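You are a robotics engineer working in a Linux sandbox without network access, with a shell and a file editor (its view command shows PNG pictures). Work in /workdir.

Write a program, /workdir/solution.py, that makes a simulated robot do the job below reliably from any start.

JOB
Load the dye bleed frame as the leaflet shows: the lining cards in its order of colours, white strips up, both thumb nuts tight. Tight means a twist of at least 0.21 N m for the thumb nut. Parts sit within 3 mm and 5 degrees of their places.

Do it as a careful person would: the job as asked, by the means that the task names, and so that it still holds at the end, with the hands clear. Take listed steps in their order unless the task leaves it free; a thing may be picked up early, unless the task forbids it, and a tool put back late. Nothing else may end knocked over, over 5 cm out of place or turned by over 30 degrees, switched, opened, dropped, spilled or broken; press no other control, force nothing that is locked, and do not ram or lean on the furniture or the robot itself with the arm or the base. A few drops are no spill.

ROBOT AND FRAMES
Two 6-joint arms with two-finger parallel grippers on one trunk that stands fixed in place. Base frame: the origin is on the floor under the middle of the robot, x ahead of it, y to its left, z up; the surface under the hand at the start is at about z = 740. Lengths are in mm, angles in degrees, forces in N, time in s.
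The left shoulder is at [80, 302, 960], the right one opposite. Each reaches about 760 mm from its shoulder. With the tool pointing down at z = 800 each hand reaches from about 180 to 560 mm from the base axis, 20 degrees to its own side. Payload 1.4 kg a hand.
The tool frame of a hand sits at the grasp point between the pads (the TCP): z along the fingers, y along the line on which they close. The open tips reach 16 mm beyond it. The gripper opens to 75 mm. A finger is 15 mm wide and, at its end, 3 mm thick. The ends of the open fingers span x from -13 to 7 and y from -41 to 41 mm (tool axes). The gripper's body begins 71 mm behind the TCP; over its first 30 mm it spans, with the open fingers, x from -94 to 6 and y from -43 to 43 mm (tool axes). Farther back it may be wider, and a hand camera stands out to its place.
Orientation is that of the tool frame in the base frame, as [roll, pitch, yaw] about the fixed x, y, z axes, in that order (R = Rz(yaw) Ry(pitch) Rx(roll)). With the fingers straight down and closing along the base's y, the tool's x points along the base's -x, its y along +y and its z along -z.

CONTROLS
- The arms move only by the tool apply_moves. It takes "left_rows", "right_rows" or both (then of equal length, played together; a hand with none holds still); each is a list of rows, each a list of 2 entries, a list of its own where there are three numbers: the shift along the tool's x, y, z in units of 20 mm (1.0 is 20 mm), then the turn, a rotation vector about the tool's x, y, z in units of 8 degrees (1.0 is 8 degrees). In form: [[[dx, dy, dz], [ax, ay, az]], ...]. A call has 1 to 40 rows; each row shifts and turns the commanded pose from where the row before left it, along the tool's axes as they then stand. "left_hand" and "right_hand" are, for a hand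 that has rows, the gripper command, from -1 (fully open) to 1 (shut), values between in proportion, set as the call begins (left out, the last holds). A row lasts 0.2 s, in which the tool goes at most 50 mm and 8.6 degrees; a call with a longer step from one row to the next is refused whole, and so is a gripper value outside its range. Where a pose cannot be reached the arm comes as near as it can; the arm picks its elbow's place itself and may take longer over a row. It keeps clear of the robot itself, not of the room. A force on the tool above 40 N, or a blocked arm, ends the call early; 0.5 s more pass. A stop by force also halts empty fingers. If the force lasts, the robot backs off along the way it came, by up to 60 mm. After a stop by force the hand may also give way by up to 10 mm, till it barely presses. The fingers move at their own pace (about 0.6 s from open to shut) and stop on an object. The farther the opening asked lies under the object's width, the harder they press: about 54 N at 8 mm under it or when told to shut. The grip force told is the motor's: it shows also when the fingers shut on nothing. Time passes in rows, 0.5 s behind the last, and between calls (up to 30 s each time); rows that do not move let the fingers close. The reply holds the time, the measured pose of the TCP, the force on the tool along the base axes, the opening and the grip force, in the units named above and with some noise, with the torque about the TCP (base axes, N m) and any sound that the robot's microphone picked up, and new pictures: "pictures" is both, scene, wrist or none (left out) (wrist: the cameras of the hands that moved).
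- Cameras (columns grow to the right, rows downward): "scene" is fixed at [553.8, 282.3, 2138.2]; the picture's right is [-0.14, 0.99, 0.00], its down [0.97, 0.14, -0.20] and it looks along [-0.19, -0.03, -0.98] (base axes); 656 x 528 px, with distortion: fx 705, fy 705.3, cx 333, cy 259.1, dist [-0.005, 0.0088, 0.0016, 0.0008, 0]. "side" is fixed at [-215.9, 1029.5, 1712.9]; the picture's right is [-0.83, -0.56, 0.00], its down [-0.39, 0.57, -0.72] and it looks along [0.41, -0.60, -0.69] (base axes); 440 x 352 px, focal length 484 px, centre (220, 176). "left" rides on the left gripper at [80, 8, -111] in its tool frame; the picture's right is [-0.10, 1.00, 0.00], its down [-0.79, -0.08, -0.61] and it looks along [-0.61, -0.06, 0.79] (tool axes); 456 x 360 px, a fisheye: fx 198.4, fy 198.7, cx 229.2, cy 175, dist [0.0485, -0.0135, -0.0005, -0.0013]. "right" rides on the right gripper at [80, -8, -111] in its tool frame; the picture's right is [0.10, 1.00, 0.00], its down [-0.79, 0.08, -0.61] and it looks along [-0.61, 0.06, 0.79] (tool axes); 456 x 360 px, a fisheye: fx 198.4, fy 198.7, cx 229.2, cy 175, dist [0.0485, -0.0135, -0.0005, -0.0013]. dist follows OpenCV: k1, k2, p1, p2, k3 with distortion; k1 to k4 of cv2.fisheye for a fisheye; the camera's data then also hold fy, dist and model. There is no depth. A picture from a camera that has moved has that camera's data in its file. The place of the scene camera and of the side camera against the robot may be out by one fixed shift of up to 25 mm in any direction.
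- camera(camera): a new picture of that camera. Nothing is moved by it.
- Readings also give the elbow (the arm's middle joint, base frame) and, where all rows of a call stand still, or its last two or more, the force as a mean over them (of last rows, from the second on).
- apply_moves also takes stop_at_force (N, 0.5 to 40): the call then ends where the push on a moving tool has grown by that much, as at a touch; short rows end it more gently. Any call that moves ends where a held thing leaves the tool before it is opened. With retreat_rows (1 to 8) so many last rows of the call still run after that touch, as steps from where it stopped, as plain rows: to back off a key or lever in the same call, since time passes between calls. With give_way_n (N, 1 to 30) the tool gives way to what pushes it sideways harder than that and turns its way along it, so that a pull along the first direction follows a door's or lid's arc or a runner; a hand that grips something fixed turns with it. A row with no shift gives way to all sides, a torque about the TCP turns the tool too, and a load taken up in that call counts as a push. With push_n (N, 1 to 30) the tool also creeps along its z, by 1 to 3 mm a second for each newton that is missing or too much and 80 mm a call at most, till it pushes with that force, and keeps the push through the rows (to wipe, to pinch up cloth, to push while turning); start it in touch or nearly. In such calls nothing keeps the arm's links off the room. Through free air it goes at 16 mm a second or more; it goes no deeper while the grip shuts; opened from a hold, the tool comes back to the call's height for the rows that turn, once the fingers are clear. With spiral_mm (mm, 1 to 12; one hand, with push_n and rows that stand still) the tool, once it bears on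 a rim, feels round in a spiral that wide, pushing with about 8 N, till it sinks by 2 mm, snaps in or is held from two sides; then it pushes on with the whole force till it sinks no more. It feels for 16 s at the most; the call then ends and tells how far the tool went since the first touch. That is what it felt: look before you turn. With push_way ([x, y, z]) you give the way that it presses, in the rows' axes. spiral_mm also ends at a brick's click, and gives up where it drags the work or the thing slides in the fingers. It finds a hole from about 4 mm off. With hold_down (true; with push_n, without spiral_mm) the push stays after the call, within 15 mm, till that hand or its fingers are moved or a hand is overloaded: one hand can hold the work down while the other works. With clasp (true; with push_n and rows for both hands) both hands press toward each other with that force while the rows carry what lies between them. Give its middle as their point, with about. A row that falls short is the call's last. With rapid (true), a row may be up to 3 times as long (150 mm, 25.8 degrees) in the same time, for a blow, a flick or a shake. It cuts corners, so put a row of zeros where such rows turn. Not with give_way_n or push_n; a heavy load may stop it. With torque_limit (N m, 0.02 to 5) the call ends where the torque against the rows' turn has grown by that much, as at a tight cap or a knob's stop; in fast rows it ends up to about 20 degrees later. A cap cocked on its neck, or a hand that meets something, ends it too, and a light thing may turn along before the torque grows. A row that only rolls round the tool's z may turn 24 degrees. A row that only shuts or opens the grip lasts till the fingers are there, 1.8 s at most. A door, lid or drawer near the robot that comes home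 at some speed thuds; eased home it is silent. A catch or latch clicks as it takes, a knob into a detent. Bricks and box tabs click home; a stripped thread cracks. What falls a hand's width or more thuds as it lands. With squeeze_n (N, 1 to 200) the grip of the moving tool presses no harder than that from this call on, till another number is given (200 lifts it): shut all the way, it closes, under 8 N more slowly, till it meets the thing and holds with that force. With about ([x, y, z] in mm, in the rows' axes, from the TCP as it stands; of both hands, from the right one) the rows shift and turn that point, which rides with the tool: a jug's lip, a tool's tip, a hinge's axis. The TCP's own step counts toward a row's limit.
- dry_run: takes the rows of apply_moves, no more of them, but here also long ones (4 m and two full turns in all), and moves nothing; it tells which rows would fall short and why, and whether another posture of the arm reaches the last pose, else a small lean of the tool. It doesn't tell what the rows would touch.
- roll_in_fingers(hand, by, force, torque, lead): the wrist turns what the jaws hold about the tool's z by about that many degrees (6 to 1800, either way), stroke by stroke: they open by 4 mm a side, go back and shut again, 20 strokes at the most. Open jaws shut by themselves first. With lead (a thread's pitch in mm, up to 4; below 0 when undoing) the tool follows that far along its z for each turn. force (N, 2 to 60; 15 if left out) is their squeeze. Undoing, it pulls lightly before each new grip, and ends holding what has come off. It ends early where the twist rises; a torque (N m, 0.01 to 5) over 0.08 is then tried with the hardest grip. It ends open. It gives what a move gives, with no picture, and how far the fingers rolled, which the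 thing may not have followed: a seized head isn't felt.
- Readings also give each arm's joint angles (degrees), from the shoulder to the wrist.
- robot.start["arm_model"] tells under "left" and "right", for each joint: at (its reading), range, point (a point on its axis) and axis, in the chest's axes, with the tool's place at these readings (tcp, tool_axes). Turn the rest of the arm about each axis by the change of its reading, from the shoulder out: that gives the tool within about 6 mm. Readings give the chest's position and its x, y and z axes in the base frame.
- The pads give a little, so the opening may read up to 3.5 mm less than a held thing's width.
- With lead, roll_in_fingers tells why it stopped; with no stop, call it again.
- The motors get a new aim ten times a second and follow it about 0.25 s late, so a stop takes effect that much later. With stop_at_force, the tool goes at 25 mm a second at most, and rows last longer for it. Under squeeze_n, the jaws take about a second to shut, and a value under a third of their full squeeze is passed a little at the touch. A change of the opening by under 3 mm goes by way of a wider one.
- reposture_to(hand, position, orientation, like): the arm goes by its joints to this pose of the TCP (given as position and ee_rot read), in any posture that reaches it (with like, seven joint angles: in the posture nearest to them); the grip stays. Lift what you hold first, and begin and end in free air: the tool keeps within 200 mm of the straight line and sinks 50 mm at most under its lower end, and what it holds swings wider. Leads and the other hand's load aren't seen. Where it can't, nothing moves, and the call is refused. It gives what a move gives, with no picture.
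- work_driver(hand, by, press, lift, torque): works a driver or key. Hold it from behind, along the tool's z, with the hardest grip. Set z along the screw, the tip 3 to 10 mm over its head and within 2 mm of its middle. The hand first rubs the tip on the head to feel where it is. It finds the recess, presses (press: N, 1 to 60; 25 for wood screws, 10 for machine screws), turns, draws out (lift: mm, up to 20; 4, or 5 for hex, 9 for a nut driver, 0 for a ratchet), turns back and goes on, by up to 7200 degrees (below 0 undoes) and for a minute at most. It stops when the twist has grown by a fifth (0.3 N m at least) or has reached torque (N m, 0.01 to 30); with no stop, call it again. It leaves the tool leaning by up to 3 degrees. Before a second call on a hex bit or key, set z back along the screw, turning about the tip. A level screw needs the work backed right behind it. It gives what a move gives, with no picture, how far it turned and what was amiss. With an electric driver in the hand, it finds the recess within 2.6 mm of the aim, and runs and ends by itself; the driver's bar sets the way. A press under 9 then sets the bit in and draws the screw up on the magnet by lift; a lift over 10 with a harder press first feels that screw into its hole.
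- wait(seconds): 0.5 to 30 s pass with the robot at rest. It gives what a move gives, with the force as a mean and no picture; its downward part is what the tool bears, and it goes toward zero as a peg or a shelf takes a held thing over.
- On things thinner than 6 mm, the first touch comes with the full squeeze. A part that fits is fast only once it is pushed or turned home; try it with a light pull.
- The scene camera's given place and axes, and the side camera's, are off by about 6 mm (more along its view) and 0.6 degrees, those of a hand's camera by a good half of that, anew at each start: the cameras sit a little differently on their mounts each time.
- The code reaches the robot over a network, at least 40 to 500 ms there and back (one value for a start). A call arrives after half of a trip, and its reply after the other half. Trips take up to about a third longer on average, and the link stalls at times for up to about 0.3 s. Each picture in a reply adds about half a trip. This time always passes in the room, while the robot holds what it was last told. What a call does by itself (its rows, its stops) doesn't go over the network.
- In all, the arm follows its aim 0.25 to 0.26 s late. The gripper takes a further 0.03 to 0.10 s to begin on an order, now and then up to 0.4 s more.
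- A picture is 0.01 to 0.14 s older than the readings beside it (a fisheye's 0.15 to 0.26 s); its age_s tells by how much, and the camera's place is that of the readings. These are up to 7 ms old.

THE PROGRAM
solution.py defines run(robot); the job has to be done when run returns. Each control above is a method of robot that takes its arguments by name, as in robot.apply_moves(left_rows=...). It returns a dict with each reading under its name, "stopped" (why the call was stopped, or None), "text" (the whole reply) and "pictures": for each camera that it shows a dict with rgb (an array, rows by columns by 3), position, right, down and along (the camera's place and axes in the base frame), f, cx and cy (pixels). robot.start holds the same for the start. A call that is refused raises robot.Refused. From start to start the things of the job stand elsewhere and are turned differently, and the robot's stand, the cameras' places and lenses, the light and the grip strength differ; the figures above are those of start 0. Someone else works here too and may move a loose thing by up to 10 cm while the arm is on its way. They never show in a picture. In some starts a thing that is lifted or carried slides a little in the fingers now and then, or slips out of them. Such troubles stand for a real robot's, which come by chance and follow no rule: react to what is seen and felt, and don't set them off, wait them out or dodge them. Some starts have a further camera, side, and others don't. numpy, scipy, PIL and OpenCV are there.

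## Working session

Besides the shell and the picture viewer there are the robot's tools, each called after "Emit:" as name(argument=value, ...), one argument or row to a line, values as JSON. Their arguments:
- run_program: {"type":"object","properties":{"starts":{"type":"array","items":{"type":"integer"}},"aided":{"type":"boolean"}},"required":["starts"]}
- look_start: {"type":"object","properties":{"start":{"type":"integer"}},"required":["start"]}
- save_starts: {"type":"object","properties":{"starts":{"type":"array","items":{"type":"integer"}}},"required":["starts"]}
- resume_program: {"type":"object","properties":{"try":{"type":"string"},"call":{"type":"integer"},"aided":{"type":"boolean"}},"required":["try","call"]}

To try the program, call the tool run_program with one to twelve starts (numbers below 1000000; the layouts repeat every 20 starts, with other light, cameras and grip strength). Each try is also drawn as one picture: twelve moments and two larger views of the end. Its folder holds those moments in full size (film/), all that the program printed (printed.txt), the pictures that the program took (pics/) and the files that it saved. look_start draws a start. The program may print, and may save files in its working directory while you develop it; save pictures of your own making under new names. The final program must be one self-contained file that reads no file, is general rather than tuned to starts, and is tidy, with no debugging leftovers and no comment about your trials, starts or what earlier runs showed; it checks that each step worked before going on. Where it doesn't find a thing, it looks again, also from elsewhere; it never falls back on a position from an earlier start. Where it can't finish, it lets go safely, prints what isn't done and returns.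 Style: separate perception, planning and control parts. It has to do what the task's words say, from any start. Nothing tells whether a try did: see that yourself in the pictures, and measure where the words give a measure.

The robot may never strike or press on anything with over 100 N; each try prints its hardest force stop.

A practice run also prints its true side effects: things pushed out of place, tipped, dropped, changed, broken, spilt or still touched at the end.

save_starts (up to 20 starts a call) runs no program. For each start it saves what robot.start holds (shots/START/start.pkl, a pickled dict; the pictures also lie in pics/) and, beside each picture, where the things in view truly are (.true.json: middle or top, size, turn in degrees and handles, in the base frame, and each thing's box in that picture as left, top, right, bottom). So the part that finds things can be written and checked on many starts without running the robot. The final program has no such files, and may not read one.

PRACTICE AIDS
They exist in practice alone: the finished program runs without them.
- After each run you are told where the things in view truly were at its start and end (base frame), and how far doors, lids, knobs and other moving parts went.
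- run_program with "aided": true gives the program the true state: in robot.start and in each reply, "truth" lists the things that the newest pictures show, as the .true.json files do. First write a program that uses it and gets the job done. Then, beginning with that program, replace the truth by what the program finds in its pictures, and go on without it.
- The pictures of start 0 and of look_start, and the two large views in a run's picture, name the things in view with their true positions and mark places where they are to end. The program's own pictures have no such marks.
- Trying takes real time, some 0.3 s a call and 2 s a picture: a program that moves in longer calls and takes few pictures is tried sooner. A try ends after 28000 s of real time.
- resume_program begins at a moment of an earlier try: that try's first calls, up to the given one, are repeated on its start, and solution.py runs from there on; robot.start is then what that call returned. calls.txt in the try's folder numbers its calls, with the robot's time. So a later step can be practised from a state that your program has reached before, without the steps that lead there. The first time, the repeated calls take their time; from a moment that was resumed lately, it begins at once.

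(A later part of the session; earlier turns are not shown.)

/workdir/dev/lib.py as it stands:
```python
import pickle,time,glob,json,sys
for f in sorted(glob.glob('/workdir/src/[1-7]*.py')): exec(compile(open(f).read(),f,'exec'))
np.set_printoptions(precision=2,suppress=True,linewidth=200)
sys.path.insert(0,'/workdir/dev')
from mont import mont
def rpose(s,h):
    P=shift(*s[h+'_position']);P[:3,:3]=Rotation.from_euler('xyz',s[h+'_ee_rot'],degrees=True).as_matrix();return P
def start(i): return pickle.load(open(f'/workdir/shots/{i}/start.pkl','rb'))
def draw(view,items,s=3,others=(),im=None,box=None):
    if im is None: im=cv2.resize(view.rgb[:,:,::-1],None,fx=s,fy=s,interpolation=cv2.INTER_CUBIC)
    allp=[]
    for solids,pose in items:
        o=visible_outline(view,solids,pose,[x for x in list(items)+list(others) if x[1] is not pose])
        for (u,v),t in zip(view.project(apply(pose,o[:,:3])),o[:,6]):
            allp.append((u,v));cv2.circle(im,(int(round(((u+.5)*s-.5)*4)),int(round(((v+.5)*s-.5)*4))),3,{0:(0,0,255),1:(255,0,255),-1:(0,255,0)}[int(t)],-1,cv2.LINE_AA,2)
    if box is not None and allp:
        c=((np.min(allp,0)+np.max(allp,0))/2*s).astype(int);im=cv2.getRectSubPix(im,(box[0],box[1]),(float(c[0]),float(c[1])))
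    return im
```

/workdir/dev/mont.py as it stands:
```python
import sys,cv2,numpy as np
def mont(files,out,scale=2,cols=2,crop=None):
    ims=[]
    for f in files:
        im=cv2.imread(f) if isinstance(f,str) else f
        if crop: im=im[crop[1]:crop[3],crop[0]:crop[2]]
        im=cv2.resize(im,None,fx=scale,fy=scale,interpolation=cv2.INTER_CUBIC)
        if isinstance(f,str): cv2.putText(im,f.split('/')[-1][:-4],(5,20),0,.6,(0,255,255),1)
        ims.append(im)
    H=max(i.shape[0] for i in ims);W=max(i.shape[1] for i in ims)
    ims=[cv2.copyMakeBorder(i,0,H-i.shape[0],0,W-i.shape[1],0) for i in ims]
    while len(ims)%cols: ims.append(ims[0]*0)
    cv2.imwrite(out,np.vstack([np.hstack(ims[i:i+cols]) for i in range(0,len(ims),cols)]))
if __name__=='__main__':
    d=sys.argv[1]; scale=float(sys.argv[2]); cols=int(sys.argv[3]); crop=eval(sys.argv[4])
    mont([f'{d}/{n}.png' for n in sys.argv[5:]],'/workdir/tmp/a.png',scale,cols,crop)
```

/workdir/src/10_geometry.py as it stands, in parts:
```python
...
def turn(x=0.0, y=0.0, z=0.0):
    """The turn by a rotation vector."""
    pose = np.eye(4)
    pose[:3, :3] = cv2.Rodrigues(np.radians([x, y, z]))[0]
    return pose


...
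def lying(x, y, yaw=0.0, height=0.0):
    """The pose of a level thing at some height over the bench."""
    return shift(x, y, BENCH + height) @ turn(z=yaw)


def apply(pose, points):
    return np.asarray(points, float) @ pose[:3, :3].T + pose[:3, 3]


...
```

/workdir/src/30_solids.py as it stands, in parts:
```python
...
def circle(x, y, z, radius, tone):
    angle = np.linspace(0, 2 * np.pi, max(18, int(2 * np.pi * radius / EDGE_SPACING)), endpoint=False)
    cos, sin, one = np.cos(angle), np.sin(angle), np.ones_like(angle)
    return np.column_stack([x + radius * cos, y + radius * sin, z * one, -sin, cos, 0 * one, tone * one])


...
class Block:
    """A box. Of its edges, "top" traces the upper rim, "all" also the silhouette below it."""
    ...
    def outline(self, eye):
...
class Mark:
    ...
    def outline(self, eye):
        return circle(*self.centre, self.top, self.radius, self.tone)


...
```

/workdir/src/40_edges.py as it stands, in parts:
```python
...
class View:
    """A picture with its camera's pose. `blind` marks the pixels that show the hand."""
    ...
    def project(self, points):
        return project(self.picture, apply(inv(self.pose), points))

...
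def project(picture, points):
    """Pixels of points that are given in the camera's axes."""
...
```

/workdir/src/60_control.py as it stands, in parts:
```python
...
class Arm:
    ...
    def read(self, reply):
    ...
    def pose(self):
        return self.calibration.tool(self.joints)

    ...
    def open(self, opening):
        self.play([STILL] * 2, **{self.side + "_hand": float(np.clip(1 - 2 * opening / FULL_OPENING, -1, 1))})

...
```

View /workdir/tmp/a.png

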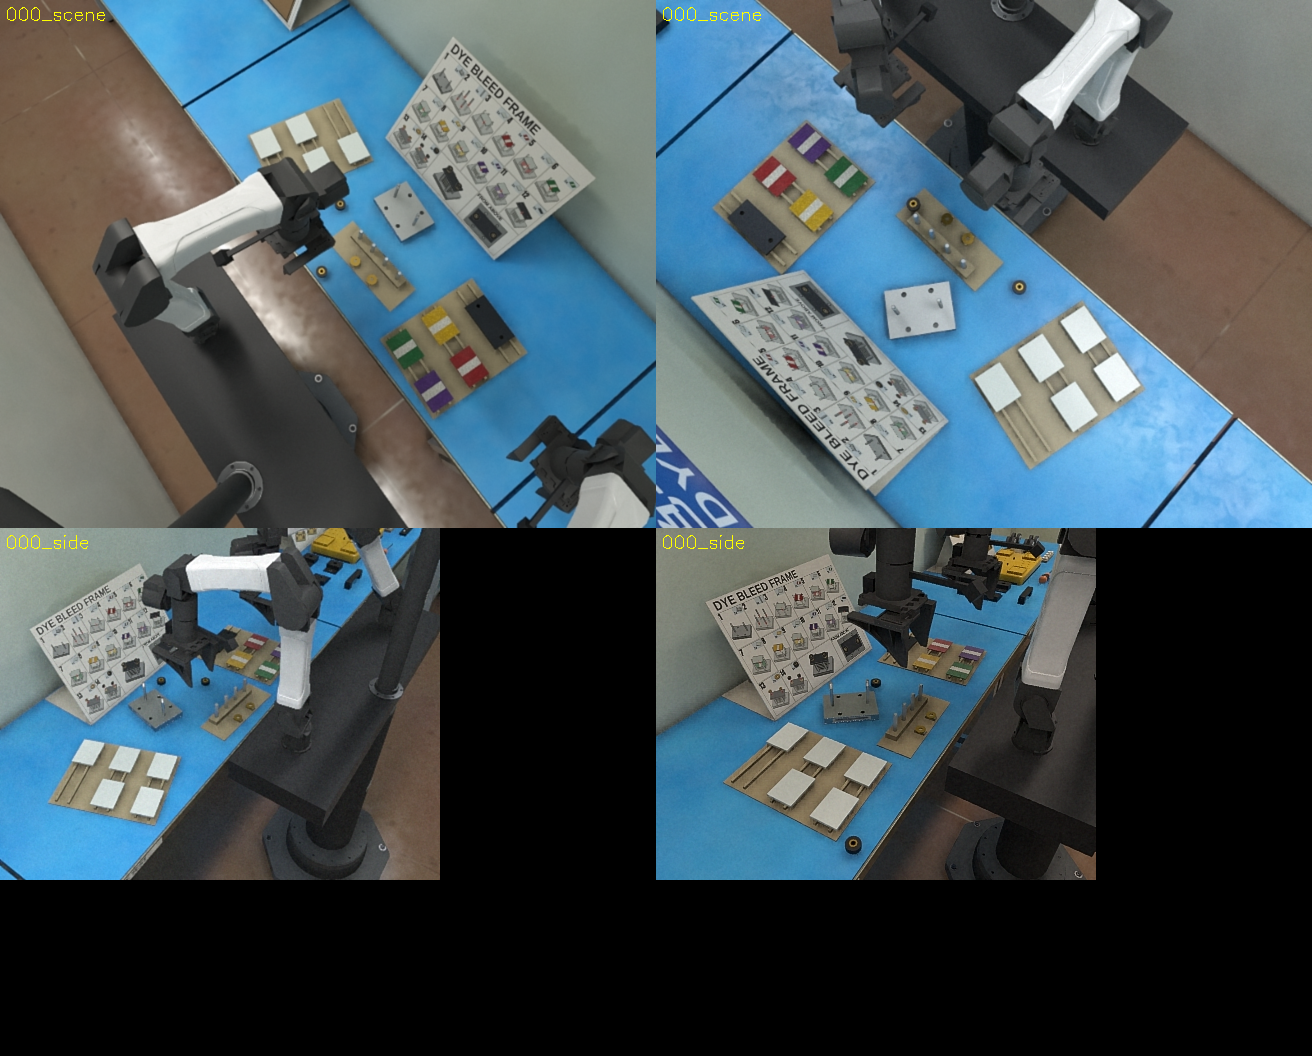

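```bash
cd /workdir && cat > dev/q4.py <<'EOF'
exec(open('/workdir/dev/lib.py').read())
def campose(p):
    P=np.eye(4);P[:3,:]=np.c_[p['right'],p['down'],p['along'],p['position']];return P
for i,px in((7,[(386,137),(494,260),(596,178),(452,37)]),(6,[(292,422),(147,271),(36,296),(216,491)])):
    p=start(i)['pictures']['scene'];v=View(p,campose(p))
    def f(x):
        P=lying(x[0],x[1],x[2],3)@turn(y=-x[3]);return (v.project(apply(P,[[0,x[4]/2,0],[0,-x[4]/2,0],[x[5],-x[4]/2,0],[x[5],x[4]/2,0]]))-px).ravel()
    r=least_squares(f,[650,200,0,50,400,300]);print(r.x,r.fun)
EOF
python3 dev/q4.py; python3 - <<'EOF'
exec(open('/workdir/dev/lib.py').read())
# how exactly are the plates packed?
E=[]
for i in range(20):
    T=json.load(open(f'/workdir/shots/{i}/pics/000_scene.true.json'))['things']
    P=[t for t in T if 'pin' in t['name']];W=[t for t in T if 'washer' in t['name']];B=[t for t in T if 'base' in t['name']][0]
    s=start(i)
    print(i,B['centre'][:2],len(T),np.round(s['left_position']),np.round(s['right_position']),np.round(s['chest position']),'side' in s['pictures'],end=' | ' if i%2==0 else '\n')
EOF
```

```text
[697.25 233.35   0.23  60.17 424.23 302.5 ] [-0.56  0.5   0.5  -0.49 -0.39  0.43  0.45 -0.45]
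[633.54 263.58  -1.64  61.22 426.62 306.35] [ 1.67  0.86 -0.62  0.19  0.18  0.16 -1.03 -0.97]
0 [488.0, 318.0] 16 [305. 337. 982.] [273.  20. 983.] [ -0.   0. 960.] True | 1 [560.0, 324.0] 16 [ 303.  451. 1004.] [ 393. -303.  885.] [ -0.   0. 960.] True
2 [480.0, 274.0] 16 [ 274.  364. 1014.] [272.   0. 983.] [ -0.  -0. 960.] True | 3 [516.0, 321.0] 16 [257. 372. 980.] [ 316. -347.  978.] [ -0.  -0. 960.] True
4 [598.0, 219.0] 16 [290. 269. 981.] [ 306. -378.  981.] [ -0.   0. 960.] True | 5 [473.0, 126.0] 16 [ 307.  247. 1002.] [273. -13. 982.] [ -0.   0. 960.] True
6 [534.0, 281.0] 16 [255. 298. 980.] [270.  24. 984.] [ -0.   0. 960.] True | 7 [601.0, 269.0] 16 [262. 295. 981.] [ 397. -304.  885.] [  0.  -0. 960.] True
8 [497.0, 118.0] 16 [288. 271. 981.] [272. -12. 984.] [ -0.   0. 960.] True | 9 [596.0, 193.0] 16 [342. 322. 982.] [272. -14. 983.] [  0.  -0. 960.] True
10 [476.0, 226.0] 16 [248. 350. 980.] [271.  10. 983.] [ -0.  -0. 960.] True | 11 [499.0, 271.0] 16 [291. 383. 981.] [272.  36. 983.] [ -0.   0. 960.] True
12 [550.0, 184.0] 16 [ 320.  370. 1006.] [272.  21. 983.] [  0.  -0. 960.] True | 13 [523.0, 276.0] 16 [306. 380. 982.] [272.   4. 983.] [ -0.  -0. 960.] True
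14 [452.0, 313.0] 16 [281. 403. 981.] [270.  21. 983.] [ -0.   0. 960.] True | 15 [468.0, 295.0] 16 [ 159.  538. 1001.] [272.  27. 983.] [ -0.   0. 960.] True
16 [542.0, 142.0] 16 [ 324.  354. 1007.] [271. -37. 982.] [  0.  -0. 960.] True | 17 [537.0, 244.0] 16 [308. 368. 982.] [272.  13. 983.] [  0.   0. 960.] True
18 [469.0, -211.0] 16 [272. -17. 984.] [ 268. -353. 1021.] [  0.  -0. 960.] True | 19 [565.0, 279.0] 16 [341. 315. 982.] [ 310. -368.  978.] [ -0.  -0. 960.] True
```

```bash
cd /workdir && cat > dev/q5.py <<'EOF'
exec(open('/workdir/dev/lib.py').read())
def campose(p):
    P=np.eye(4);P[:3,:]=np.c_[p['right'],p['down'],p['along'],p['position']];return P
ims=[]
for i,c in((0,'side'),(3,'side'),(0,'scene'),(7,'scene')):
    p=start(i)['pictures'][c];v=View(p,campose(p));s=1.6 if c=='side' else 1.07
    im=cv2.resize((255*(v.rgb[:,:,::-1]/255)**.6).astype(np.uint8),None,fx=s,fy=s)
    B=Block(240,820,860,895,15,0,traced='all')
    for u,w in v.project(B.outline(v.pose[:3,3])[:,:3]): cv2.circle(im,(int(u*s),int(w*s)),0,(0,0,255),-1)
    ims.append(im)
mont(ims,'tmp/a.png',1,2)
EOF
rm -f tmp/a.png; python3 dev/q5.py
```

```text
(no output)
```

View /workdir/tmp/a.png

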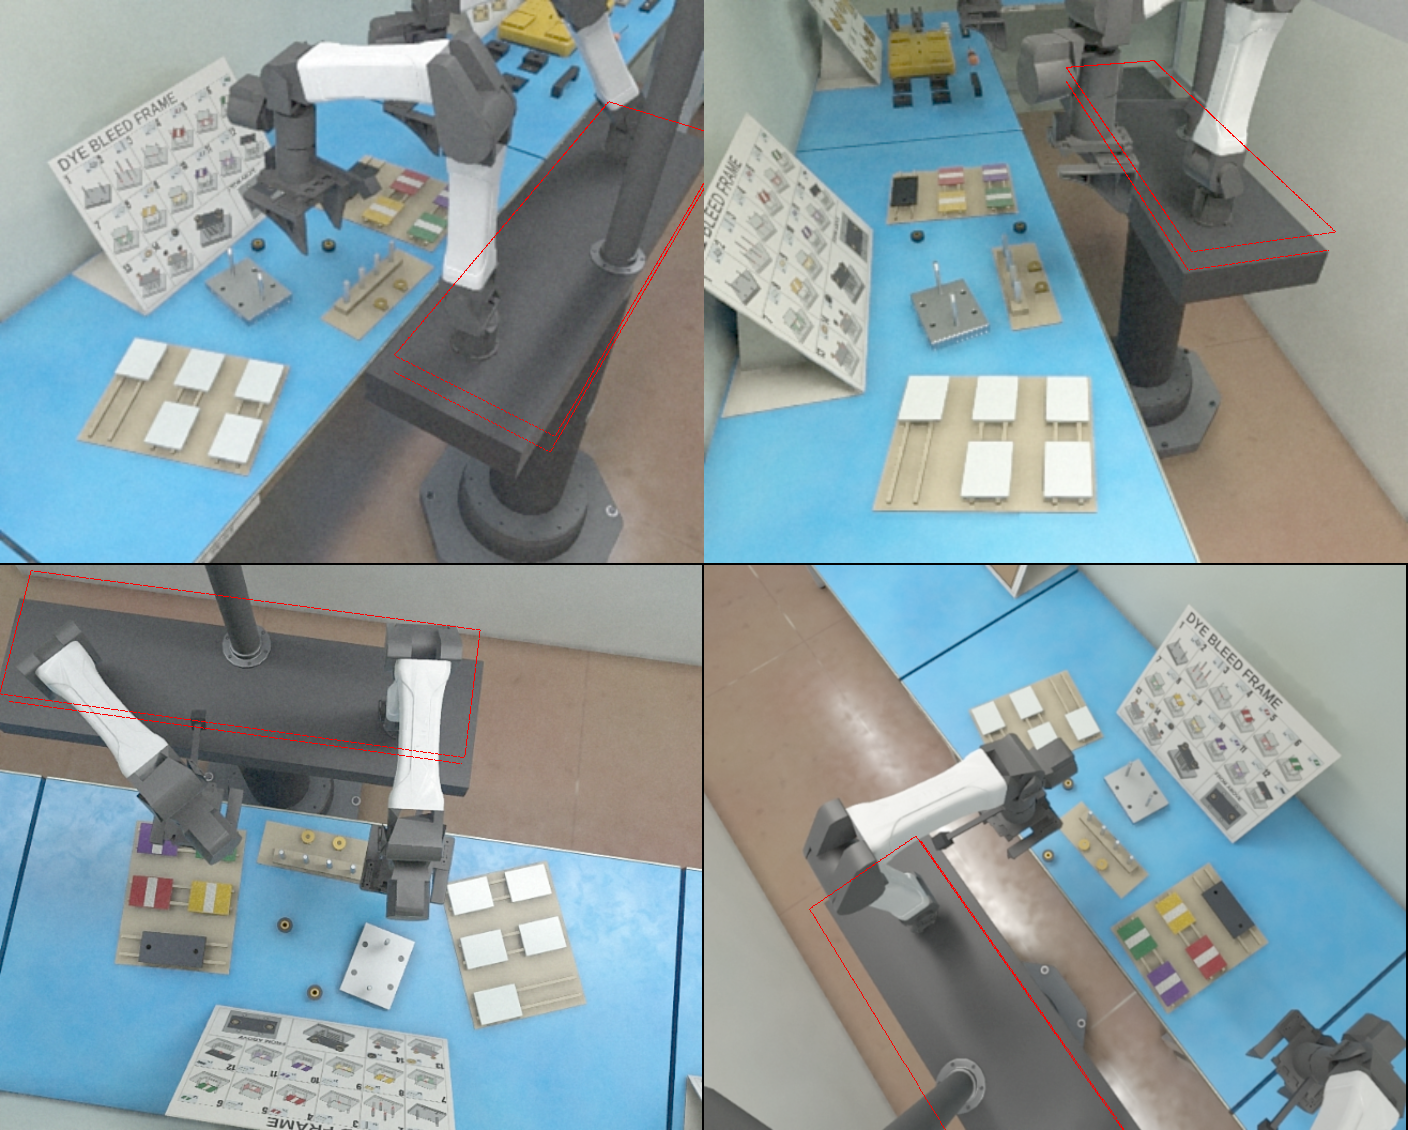

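```bash
cd /workdir && ls && wc -l src/* dev/*.py && cat mk.sh && cat src/10_geometry.py src/20_arm_model.py src/30_solids.py
```

```text
dev
mk.sh
pics
runs
shots
solution.py
src
start0
tmp
    78 src/10_geometry.py
    77 src/20_arm_model.py
   126 src/30_solids.py
    42 src/35_kit.py
   189 src/40_edges.py
   100 src/42_spotting.py
    57 src/45_calibration.py
   165 src/60_control.py
    26 dev/an1.py
    26 dev/an2.py
    73 dev/an3.py
    42 dev/an4.py
    40 dev/an5.py
    21 dev/an6.py
    18 dev/an7.py
    22 dev/an8.py
    47 dev/base0.py
    28 dev/cam0.py
    30 dev/e1.py
    35 dev/e2.py
    34 dev/e3.py
    42 dev/e4.py
    71 dev/fit0.py
    24 dev/kin1.py
    18 dev/lib.py
    16 dev/mont.py
    17 dev/p1.py
    15 dev/p2.py
    19 dev/p3.py
     5 dev/q1.py
    36 dev/q2.py
    15 dev/q3.py
     8 dev/q4.py
    11 dev/q5.py
    13 dev/t1.py
     8 dev/t2.py
    35 dev/t3.py
    40 dev/t4.py
    23 dev/t5.py
    17 dev/t6.py
    43 dev/x0.py
    37 dev/x1.py
    14 dev/x2.py
    36 dev/x3.py
    91 dev/x4.py
    65 dev/x5.py
    59 dev/x6.py
  2054 total
#!/bin/sh
cd /workdir; cat src/[1-6]*.py dev/x0.py dev/$1.py > solution.py; python3 -c "import ast;ast.parse(open('solution.py').read())"
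import functools
import itertools

import cv2
import numpy as np
from scipy.optimize import least_squares
from scipy.spatial.transform import Rotation

# ======================================================================================
# Geometry. A pose is a 4 x 4 matrix; lengths are in mm and angles in degrees.
# ======================================================================================

BENCH = 740.0
UP = np.array([0.0, 0.0, 1.0])
inv = np.linalg.inv
norm = np.linalg.norm


def shift(x=0.0, y=0.0, z=0.0):
    pose = np.eye(4)
    pose[:3, 3] = x, y, z
    return pose


def turn(x=0.0, y=0.0, z=0.0):
    """The turn by a rotation vector."""
    pose = np.eye(4)
    pose[:3, :3] = cv2.Rodrigues(np.radians([x, y, z]))[0]
    return pose


def motion(step):
    """The pose for six numbers: a shift and a rotation vector."""
    return shift(*step[:3]) @ turn(*step[3:])


def as_step(pose):
    return np.r_[pose[:3, 3], Rotation.from_matrix(pose[:3, :3]).as_rotvec(degrees=True)]


def lying(x, y, yaw=0.0, height=0.0):
    """The pose of a level thing at some height over the bench."""
    return shift(x, y, BENCH + height) @ turn(z=yaw)


def apply(pose, points):
    return np.asarray(points, float) @ pose[:3, :3].T + pose[:3, 3]


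def yaw_of(pose):
    return np.degrees(np.arctan2(pose[1, 0], pose[0, 0]))


def tilt_of(pose):
    return np.degrees(np.arccos(np.clip(pose[2, 2], -1, 1)))


def height_of(pose):
    return pose[2, 3] - BENCH


def levelled(pose, height=None):
    return lying(pose[0, 3], pose[1, 3], yaw_of(pose), height_of(pose) if height is None else height)


def wrap(angle, period=360.0):
    return (angle + period / 2) % period - period / 2


def unit(vector):
    return vector / (norm(vector, axis=-1, keepdims=True) + 1e-12)


def pointing(yaw=0.0, lean=0.0, side=0.0):
    """Fingers down, then leant about their closing line, away from the hand's camera."""
    return turn(z=yaw) @ turn(y=-lean) @ turn(x=side) @ np.diag([-1.0, 1.0, -1.0, 1.0])


# ======================================================================================
# The robot's build. The right arm is the mirror image of the left one.
# ======================================================================================

MIRROR = np.diag([1.0, -1.0, 1.0, 1.0])
JOINT_LOW = np.array([-148.0, -88.0, 2.0, -88.0, 2.0, -118.0])
JOINT_HIGH = np.array([173.0, 118.0, 175.0, 88.0, 178.0, 118.0])
SHOULDER = np.array([60.0, 300.0, 960.0])
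SHOULDER_OFFSET, UPPER_ARM, FOREARM, FOREARM_BEND, WRIST_LINK = 20.0, 264.0, 252.24, 13.76, 74.0
WRIST_IN_TOOL = np.array([-44.0, 0.0, -166.3])
HAND_AXES = turn(y=90)
FULL_OPENING = 75.0

# A finger's outline as its camera sees it: x, distance outside the pad, z (tool axes).
FINGER_OUTLINE = np.array([[8.86, 19.85, -49.0], [8.49, 6.32, -15.58], [7.48, 2.15, 12.81],
                           [6.67, -0.46, 12.98], [-4.8, -0.39, 13.37], [-21.52, -0.28, -7.0],
                           [-42.71, 1.36, -30.0]])
FINGER_ROOT = np.array([[-70.0, 2.0, -50.0], [-40.0, 0.0, -75.0], [9.0, 25.0, -75.0]])


def mirrored(side, pose):
    return pose if side == "left" else MIRROR @ pose @ MIRROR


def camera_mount(side):
    """The hand camera's nominal pose in the tool frame."""
    mount = shift(80.5, 7.9, -111.5) @ turn(-28.44, -31.39, 91.77)
    return mount if side == "left" else MIRROR @ mount @ np.diag([-1.0, 1.0, 1.0, 1.0])


def forward(side, joints):
    """The tool's pose for six joint angles."""
    pan, lift, elbow, pitch, swing, roll = joints
    pose = (shift(*SHOULDER) @ turn(z=-pan) @ shift(x=SHOULDER_OFFSET) @ turn(y=lift)
            @ shift(z=UPPER_ARM) @ turn(y=elbow - FOREARM_BEND) @ shift(z=FOREARM)
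            @ turn(y=pitch + FOREARM_BEND - 90) @ shift(x=WRIST_LINK) @ turn(z=swing - 90)
            @ turn(x=-roll) @ HAND_AXES @ shift(*-WRIST_IN_TOOL))
    return mirrored(side, pose)


def inverse(side, pose):
    """The joint angles for a tool pose; beyond reach, those of the stretched arm."""
    pose = mirrored(side, pose)
    wrist = apply(pose, WRIST_IN_TOOL) - SHOULDER
    azimuth = np.degrees(np.arctan2(wrist[1], wrist[0]))
    in_plane = turn(z=-azimuth) @ pose
    along = in_plane[:3, 2]
    swing = np.degrees(np.arcsin(np.clip(along[1], -1, 1)))
    dip = np.arctan2(-along[2], along[0])
    rest = turn(z=-swing) @ turn(y=-np.degrees(dip)) @ in_plane @ HAND_AXES.T
    roll = -np.degrees(np.arctan2(rest[2, 1], rest[1, 1]))
    out = np.hypot(wrist[0], wrist[1]) - SHOULDER_OFFSET - WRIST_LINK * np.cos(dip)
    up = wrist[2] + WRIST_LINK * np.sin(dip)
    bend = np.arccos(np.clip((out ** 2 + up ** 2 - UPPER_ARM ** 2 - FOREARM ** 2)
                             / (2 * UPPER_ARM * FOREARM), -1, 1))
    lift = np.degrees(np.arctan2(out, up)
                      - np.arctan2(FOREARM * np.sin(bend), UPPER_ARM + FOREARM * np.cos(bend)))
    elbow = np.degrees(bend) + FOREARM_BEND
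    return np.array([-azimuth, lift, elbow, np.degrees(dip) - lift - elbow + 90, swing + 90, roll])


def joint_margin(joints):
    """How far the arm is from its joints' stops and from being stretched out (degrees)."""
    stretch = (joints[2] - FOREARM_BEND - 14.0) / 2
    return min(stretch, np.min(joints - JOINT_LOW), np.min(JOINT_HIGH - joints))


def joint_effects(side, joints, point):
    """Shift of a point that rides with the tool, and the tool's turn, per degree of each joint."""
    pose = forward(side, joints)
    columns = []
    for step in 0.01 * np.eye(6):
        change = forward(side, joints + step) @ inv(pose)
        columns.append(np.r_[apply(change, point) - point, as_step(change)[3:]] / 0.01)
    return np.array(columns).T


# ======================================================================================
# Solids, of which the things of the kit are modelled. An outline is a list of rows
# (point, direction, tone); seen from the eye, the solid lies to the left of the direction,
# and the tone tells whether it is lighter (1) or darker (-1) than what is beside it.
# ======================================================================================

EDGE_SPACING = 2.0


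def line(start, end, tone, trim=1.5):
    length = norm(end - start)
    along = np.linspace(trim, length - trim, max(2, int(length / EDGE_SPACING)))[:, None]
    direction = (end - start) / length
    return np.hstack([start + along * direction, np.tile(np.r_[direction, tone], (len(along), 1))])


def circle(x, y, z, radius, tone):
    angle = np.linspace(0, 2 * np.pi, max(18, int(2 * np.pi * radius / EDGE_SPACING)), endpoint=False)
    cos, sin, one = np.cos(angle), np.sin(angle), np.ones_like(angle)
    return np.column_stack([x + radius * cos, y + radius * sin, z * one, -sin, cos, 0 * one, tone * one])


def reversed_outline(outline):
    return outline * [1, 1, 1, -1, -1, -1, 1]


NO_OUTLINE = np.zeros((0, 7))


class Block:
    """A box. Of its edges, "top" traces the upper rim, "all" also the silhouette below it."""

    def __init__(self, length, width, bottom, top, x=0.0, y=0.0, traced="top", tone=0, tint=None):
        self.low = np.array([x - length / 2, y - width / 2, bottom])
        self.high = np.array([x + length / 2, y + width / 2, top])
        self.traced, self.tone, self.tint = traced, tone, tint
        self.reach = np.hypot(abs(x) + length / 2, abs(y) + width / 2)
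        self.planes = np.vstack([np.c_[np.eye(3), self.high], np.c_[-np.eye(3), -self.low]])

    def covers(self, points):
        return np.all((points[..., :2] >= self.low[:2]) & (points[..., :2] <= self.high[:2]), axis=-1)

    def outline(self, eye):
        if not self.traced:
            return NO_OUTLINE
        (x0, y0, z0), (x1, y1, z1) = self.low, self.high
        rim = np.array([[x1, y0, z1], [x1, y1, z1], [x0, y1, z1], [x0, y0, z1]])
        facing = [eye[0] > x1, eye[1] > y1, eye[0] < x0, eye[1] < y0]
        drop = (z1 - z0) * UP
        edges = []
        for start, end, side_shows in zip(rim, np.roll(rim, -1, axis=0), facing):
            edges.append(line(start, end, 0 if side_shows else self.tone))
            if side_shows and self.traced == "all":
                edges.append(line(start - drop, end - drop, self.tone))
        return np.vstack(edges)


class Mark:
    """A circle on a face: the mouth of a hole or the rim of a bush."""

    planes = None

    def __init__(self, radius, top, x=0.0, y=0.0, tone=-1, tint=None):
        self.radius, self.top, self.centre = radius, top, np.array([x, y])
        self.tone, self.tint, self.reach = tone, tint, np.hypot(x, y) + radius

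    def covers(self, points):
        return norm(points[..., :2] - self.centre, axis=-1) <= self.radius

    def outline(self, eye):
        return circle(*self.centre, self.top, self.radius, self.tone)


class Rod(Mark):
    """An upright cylinder. Its "sides" and its rims at "top" and "bottom" can be traced."""

    def __init__(self, radius, bottom, top, x=0.0, y=0.0, traced=("sides",), tone=0, tint=None, chamfer=0.0):
        super().__init__(radius, top, x, y, tone, tint)
        self.bottom, self.traced, self.chamfer = bottom, traced, chamfer
        angle = np.radians(np.arange(0, 360, 30))
        normals = np.c_[np.cos(angle), np.sin(angle)]
        self.planes = np.vstack([np.c_[normals, 0 * angle, normals @ self.centre + radius * np.cos(np.pi / 12)],
                                 [0, 0, 1, top - chamfer], [0, 0, -1, -bottom - chamfer]])

    def outline(self, eye):
        edges = [NO_OUTLINE]
        to_eye = eye[:2] - self.centre
        distance = max(norm(to_eye), self.radius + 1e-3)
        low, high = self.bottom + self.chamfer, self.top - self.chamfer
        if "sides" in self.traced:
            inward = self.radius / distance
            across = np.array([-to_eye[1], to_eye[0]]) * np.sqrt(1 - inward ** 2)
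            for sign, start, end in ((1, low, high), (-1, high, low)):
                foot = self.centre + (to_eye * inward + sign * across) * inward
                edges.append(line(np.r_[foot, start], np.r_[foot, end], self.tone))
        for name, z in (("top", high), ("bottom", low)):
            if name in self.traced:
                rim = circle(*self.centre, z, self.radius, self.tone)
                near = (rim[:, :2] - self.centre) @ to_eye > self.radius ** 2
                if name == "top":
                    rim[near, 6] = 0
                    edges.append(rim[~near] if self.chamfer else rim)
                else:
                    edges.append(rim[near])
        return np.vstack(edges)


def hides(solid, eye, points, margin):
    """Which points the solid, grown by the margin, hides from the eye (all in its frame)."""
    if solid.planes is None:
        return np.zeros(len(points), bool)
    normals, limits = solid.planes[:, :3], solid.planes[:, 3] + margin
    rate = (points - eye) @ normals.T
    crossing = (limits - normals @ eye) / np.where(np.abs(rate) < 1e-9, 1e-9, rate)
    enter = np.where(rate <= -1e-9, crossing, 0.0).max(axis=1)
    leave = np.where(rate > -1e-9, crossing, 1.0).min(axis=1)
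    return enter < np.minimum(leave, 1.0)


def gap_to(solid, points):
    """A lower bound of the distance from each point to the solid; negative inside it."""
    if solid.planes is None:
        return np.full(len(points), np.inf)
    return (points @ solid.planes[:, :3].T - solid.planes[:, 3]).max(axis=1)
```

```bash
cd /workdir && cat src/35_kit.py src/40_edges.py
```

```text
# ======================================================================================
# The kit. A part's frame lies in the middle of its underside, x along its length.
# ======================================================================================


class Kind:
    """A kind of thing: its solids, the height of its upper face, its width, and the turn after
    which it looks the same (0 for round things)."""

    def __init__(self, name, solids, face, width, period=180):
        self.name, self.solids, self.face, self.width, self.period = name, solids, face, width, period
        self.is_round = period == 0


HOLES = [(27.0, 35.0), (27.0, -35.0), (-27.0, 35.0), (-27.0, -35.0)]
STUDS = [(43.0, 0.0), (-43.0, 0.0)]
DECK, HOLE_FLOOR, PIN_TOP, STUD_TOP, TRAY_FLOOR, RAIL_TOP = 18.0, 4.0, 64.0, 86.0, 4.0, 12.0

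BASE = Kind("base", [Block(129.6, 95.7, 0, DECK, tint="pale")] + [Mark(5.4, DECK, *hole) for hole in HOLES]
            + [Rod(4, DECK, STUD_TOP, *stud) for stud in STUDS], DECK, 96)
PIN = Kind("pin", [Rod(5, 0, 60, traced=("sides", "top", "bottom"), chamfer=1.5)], 60, 10, 0)
PLATE = Kind("plate", [Block(76, 58, 0, 6, traced="all", tone=1, tint="pale")], 6, 58)
CARDS = {colour: Kind(colour + " card", [Block(75, 57, 0, 3, traced="all", tint=colour),
                                         Block(19, 57, 3, 3, tone=1, tint="pale")], 3, 57)
         for colour in ("red", "green", "yellow", "purple")}
TOP_PLATE = Kind("top plate", [Block(116, 56, 0, 8, traced="all", tone=-1, tint="dark")]
                 + [Mark(4.7, 8, *stud, tone=0) for stud in STUDS], 8, 56)
WASHER = Kind("washer", [Rod(12, 0, 3, traced=("top", "bottom"), tint="yellow"), Mark(4.5, 3, tone=0)], 3, 24, 0)
NUT = Kind("thumb nut", [Rod(14, 5, 16, traced=("sides", "top", "bottom"), tone=-1, tint="dark"),
                         Rod(9, 0, 5, traced=(), tone=-1), Mark(6.9, 16, tone=1, tint="yellow"), Mark(4.3, 16)],
           16, 28, 0)

TRAY = Kind("tray", [Block(210, 270, 0, TRAY_FLOOR, tint="filled")]
            + [Block(189, 5.6, TRAY_FLOOR, RAIL_TOP, 0, row + side) for row in (-100, 0, 100) for side in (-16, 16)],
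            TRAY_FLOOR, 210)
PIN_SOCKETS = [(x, 0.0) for x in (-66.0, -22.0, 22.0, 66.0)]
WASHER_STANDS = [(-30.0, -46.5), (30.0, -46.5)]
PIN_TRAY = Kind("pin tray", [Block(228, 83, 0, TRAY_FLOOR, 0, -21.5, tint="filled"), Block(168, 26, TRAY_FLOOR, 18)]
                + [Rod(9, TRAY_FLOOR, RAIL_TOP, *stand, traced=(), tint="yellow") for stand in WASHER_STANDS],
                TRAY_FLOOR, 83, 360)


# ======================================================================================
# Perception: pictures, and the fitting of outlines to their edges.
# ======================================================================================

EDGE_NOISE = 0.45
FAINTEST_EDGE = 0.03


class View:
    """A picture with its camera's pose. `blind` marks the pixels that show the hand."""

    def __init__(self, picture, pose, blind=None):
        self.picture, self.pose = picture, pose
        self.rgb = picture["rgb"]
        self.light = cv2.GaussianBlur((self.rgb.astype(np.float32) / 255) ** 2.2, (0, 0), 0.6)
        self.blind = np.zeros(self.rgb.shape[:2], bool) if blind is None else blind

    def tints(self):
        return tint_shares(self)

    def project(self, points):
        return project(self.picture, apply(inv(self.pose), points))

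    def shows(self, pixels):
        rows, columns = self.blind.shape
        u, v = np.moveaxis(np.round(pixels).astype(int), -1, 0)
        inside = (u >= 3) & (u < columns - 3) & (v >= 3) & (v < rows - 3)
        return inside & ~self.blind[np.clip(v, 0, rows - 1), np.clip(u, 0, columns - 1)]

    def contrast(self, pixels, normals, offsets, tones):
        """The change of light across edges, sampled along their normals at the given offsets."""
        across = np.r_[offsets - 0.5, offsets + 0.5]
        values = sample(self.light, pixels[:, None] + across[None, :, None] * normals[:, None])
        inner, outer = np.split(values, 2, axis=1)
        size = norm(inner - outer, axis=2)
        right_way = (inner - outer).sum(axis=2) * tones[:, None] >= 0
        return size * right_way, np.sqrt((inner + outer).mean(axis=2).clip(0) + 0.04)

    def edges(self, pixels, normals, tones, radius):
        """Where edges lie along each normal, and how strong they are (0 where there is none)."""
        offsets = np.arange(-radius - 0.5, radius + 0.51, 0.25)
        size, level = self.contrast(pixels, normals, offsets, tones)
        before, here, after = size[:, :-4], size[:, 2:-2], size[:, 4:]
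        peak = (here >= size[:, 1:-3]) & (here > size[:, 3:-1]) & (before > 0) & (after > 0)
        refined = 0.25 * (after - before) / np.maximum(2 * here - before - after, 1e-6)
        strength = here / level[:, 2:-2]
        return offsets[2:-2] + refined.clip(-0.3, 0.3), strength * (peak & (strength > FAINTEST_EDGE))


def project(picture, points):
    """Pixels of points that are given in the camera's axes."""
    x, y, z = np.moveaxis(points, -1, 0)
    k = picture.get("dist", np.zeros(5))
    if picture.get("model") == "fisheye":
        radius = np.hypot(x, y) + 1e-9
        angle = np.arctan2(radius, z)
        scale = angle * np.polyval([k[3], k[2], k[1], k[0], 1.0], angle ** 2) / radius
        x, y = x * scale, y * scale
    else:
        x, y = x / np.maximum(z, 1.0), y / np.maximum(z, 1.0)
        square = np.minimum(x * x + y * y, 2.0)
        scale = np.polyval([k[4], k[1], k[0], 1.0], square)
        x, y = (x * scale + 2 * k[2] * x * y + k[3] * (square + 2 * x * x),
                y * scale + k[2] * (square + 2 * y * y) + 2 * k[3] * x * y)
    return np.stack([picture["f"] * x + picture["cx"], picture.get("fy", picture["f"]) * y + picture["cy"]], -1)


def sample(image, pixels, interpolation=cv2.INTER_CUBIC):
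    return cv2.remap(image, pixels.astype(np.float32), None, interpolation, borderMode=cv2.BORDER_REPLICATE)


def hand_mask(picture, mount, opening):
    """The pixels of a hand camera's picture that show the hand itself, or nothing."""
    mask = np.zeros(picture["rgb"].shape[:2], np.uint8)
    finger = np.vstack([FINGER_OUTLINE, FINGER_ROOT]) + [0, opening / 2, 0]
    for sign in (1, -1):
        corners = project(picture, apply(inv(mount), finger * [1, sign, 1]))
        cv2.fillPoly(mask, [np.round(corners).astype(np.int32)], 1)
    mask[int(project(picture, apply(inv(mount), [0, 0, -52]))[1]):] = 1
    rows, columns = np.indices(mask.shape)
    mask[np.hypot(columns - picture["cx"], rows - picture["cy"]) > 1.1 * picture["f"]] = 1
    return cv2.dilate(mask, np.ones((7, 7), np.uint8)) > 0


def visible_outline(view, solids, pose, others=()):
    """The outline of the solids without what they, other (solids, pose) pairs or the hand hide."""
    eye = apply(inv(pose), view.pose[:3, 3])
    outline = np.vstack([solid.outline(eye) for solid in solids])
    outline = outline[view.shows(view.project(apply(pose, outline[:, :3])))]
    for group, place, margin in [(solids, pose, -0.3)] + [(*other, 1.2) for other in others]:
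        into = inv(place) @ pose
        points, viewer = apply(into, outline[:, :3]), apply(into, eye)
        hidden = np.zeros(len(outline), bool)
        for solid in group:
            hidden |= hides(solid, viewer, points, margin)
        outline = outline[~hidden]
    return outline


def in_picture(view, outline, pose):
    """Pixels of an outline, and the normals that point out of the solid."""
    pixels = view.project(apply(pose, outline[:, :3]))
    along = unit(view.project(apply(pose, outline[:, :3] + 0.1 * outline[:, 3:6])) - pixels)
    return pixels, np.c_[-along[:, 1], along[:, 0]]


def search(view, solids, pose, ranges, others=()):
    """The pose, among all combinations of six ranges of steps, whose outline meets most edges."""
    outline = visible_outline(view, solids, pose, others)
    if len(outline) < 6:
        return pose
    outline = outline[::1 + len(outline) // 150]
    _, normals = in_picture(view, outline, pose)
    smooth = cv2.GaussianBlur(np.sqrt(view.light), (0, 0), 0.9)
    slopes = [cv2.Sobel(smooth, cv2.CV_32F, *order, scale=1 / 8) for order in ((1, 0), (0, 1))]
    shifts = np.array(list(itertools.product(*ranges[:3])), float)
    best_score, best = -np.inf, pose
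    for turns in itertools.product(*ranges[3:]):
        pixels = view.project(apply(pose, apply(turn(*turns), outline[:, :3])[None] + shifts[:, None]))
        du, dv = (sample(slope, pixels, cv2.INTER_LINEAR) for slope in slopes)
        across = du * normals[:, :1] + dv * normals[:, 1:]
        along = du * normals[:, 1:] - dv * normals[:, :1]
        size = norm(across, axis=2) * (across.sum(axis=2) * outline[:, 6] <= 0)
        size = (size - norm(along, axis=2)).clip(0)
        scores = (size / (size + 0.04) * view.shows(pixels)).mean(axis=1)
        if scores.max() > best_score:
            best_score, best = scores.max(), pose @ shift(*shifts[scores.argmax()]) @ turn(*turns)
    return best


class Fit:
    """A fitted pose, the share of the outline that has an edge, and the edges' information."""

    def __init__(self, pose, support=0.0, count=0, information=None):
        self.pose, self.support, self.count, self.information = pose, support, count, information


def fit(view, solids, pose, spread, others=(), expected=None, radii=(3.0, 2.0, 1.25, 1.25)):
    """Moves the outline onto the picture's edges; `spread` ties its six freedoms to `expected`."""
    expected = pose if expected is None else expected
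    stiffness = np.diag(1 / np.square(np.asarray(spread, float)))
    for radius in radii:
        outline = visible_outline(view, solids, pose, others)
        if len(outline) < 6:
            return Fit(pose)
        pixels, normals = in_picture(view, outline, pose)
        effects = np.column_stack([
            ((view.project(apply(pose @ motion(step), outline[:, :3])) - pixels) * normals).sum(axis=1) / 0.01
            for step in 0.01 * np.eye(6)])
        offsets, strengths = view.edges(pixels, normals, outline[:, 6], radius)
        strayed, change, rows = as_step(inv(expected) @ pose), np.zeros(6), np.arange(len(outline))
        for scale in radius * np.array([0.7, 0.5, 0.35, 0.35]):
            misses = offsets - (effects @ change)[:, None]
            chosen = (np.sqrt(strengths) * np.exp(-(misses / radius) ** 2)).argmax(axis=1)
            miss, strength = misses[rows, chosen], strengths[rows, chosen]
            weights = strength / (strength + 0.04) / (1 + (miss / scale) ** 2) ** 2 / EDGE_NOISE ** 2
            information = effects.T @ (weights[:, None] * effects)
            change = np.linalg.solve(information + stiffness,
                                     effects.T @ (weights * offsets[rows, chosen]) - stiffness @ strayed)
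        pose = pose @ motion(change)
    met = (strength > 0) & (np.abs(miss) < 0.7)
    return Fit(pose, met.mean(), met.sum(), information)


class Fingers:
    """The outline of both fingers at some opening."""

    planes = None

    def __init__(self, opening):
        corners = FINGER_OUTLINE + [0, opening / 2, 0]
        one = np.vstack([line(start, end, -1, trim=0.8) for start, end in zip(corners[:-1], corners[1:])])
        self.edges = np.vstack([one, reversed_outline(one * [1, -1, 1, 1, -1, 1, 1])])

    def outline(self, eye):
        return self.edges


def measure_mount(picture, side, opening):
    """The hand camera's true pose in the tool frame, from where it sees the fingers."""
    view, fingers = View(picture, np.eye(4)), [Fingers(opening)]
    nominal = inv(camera_mount(side))
    steps = np.arange(-9.0, 9.1, 1.0)
    start = search(view, fingers, nominal, [steps, steps, [-5, 0, 5], [0], [0], [0]])
    found = fit(view, fingers, start, [4, 4, 4, 0.3, 0.3, 0.3], expected=nominal, radii=(5, 4, 3, 2, 1.25, 1.25))
    return inv(found.pose), found.support
```

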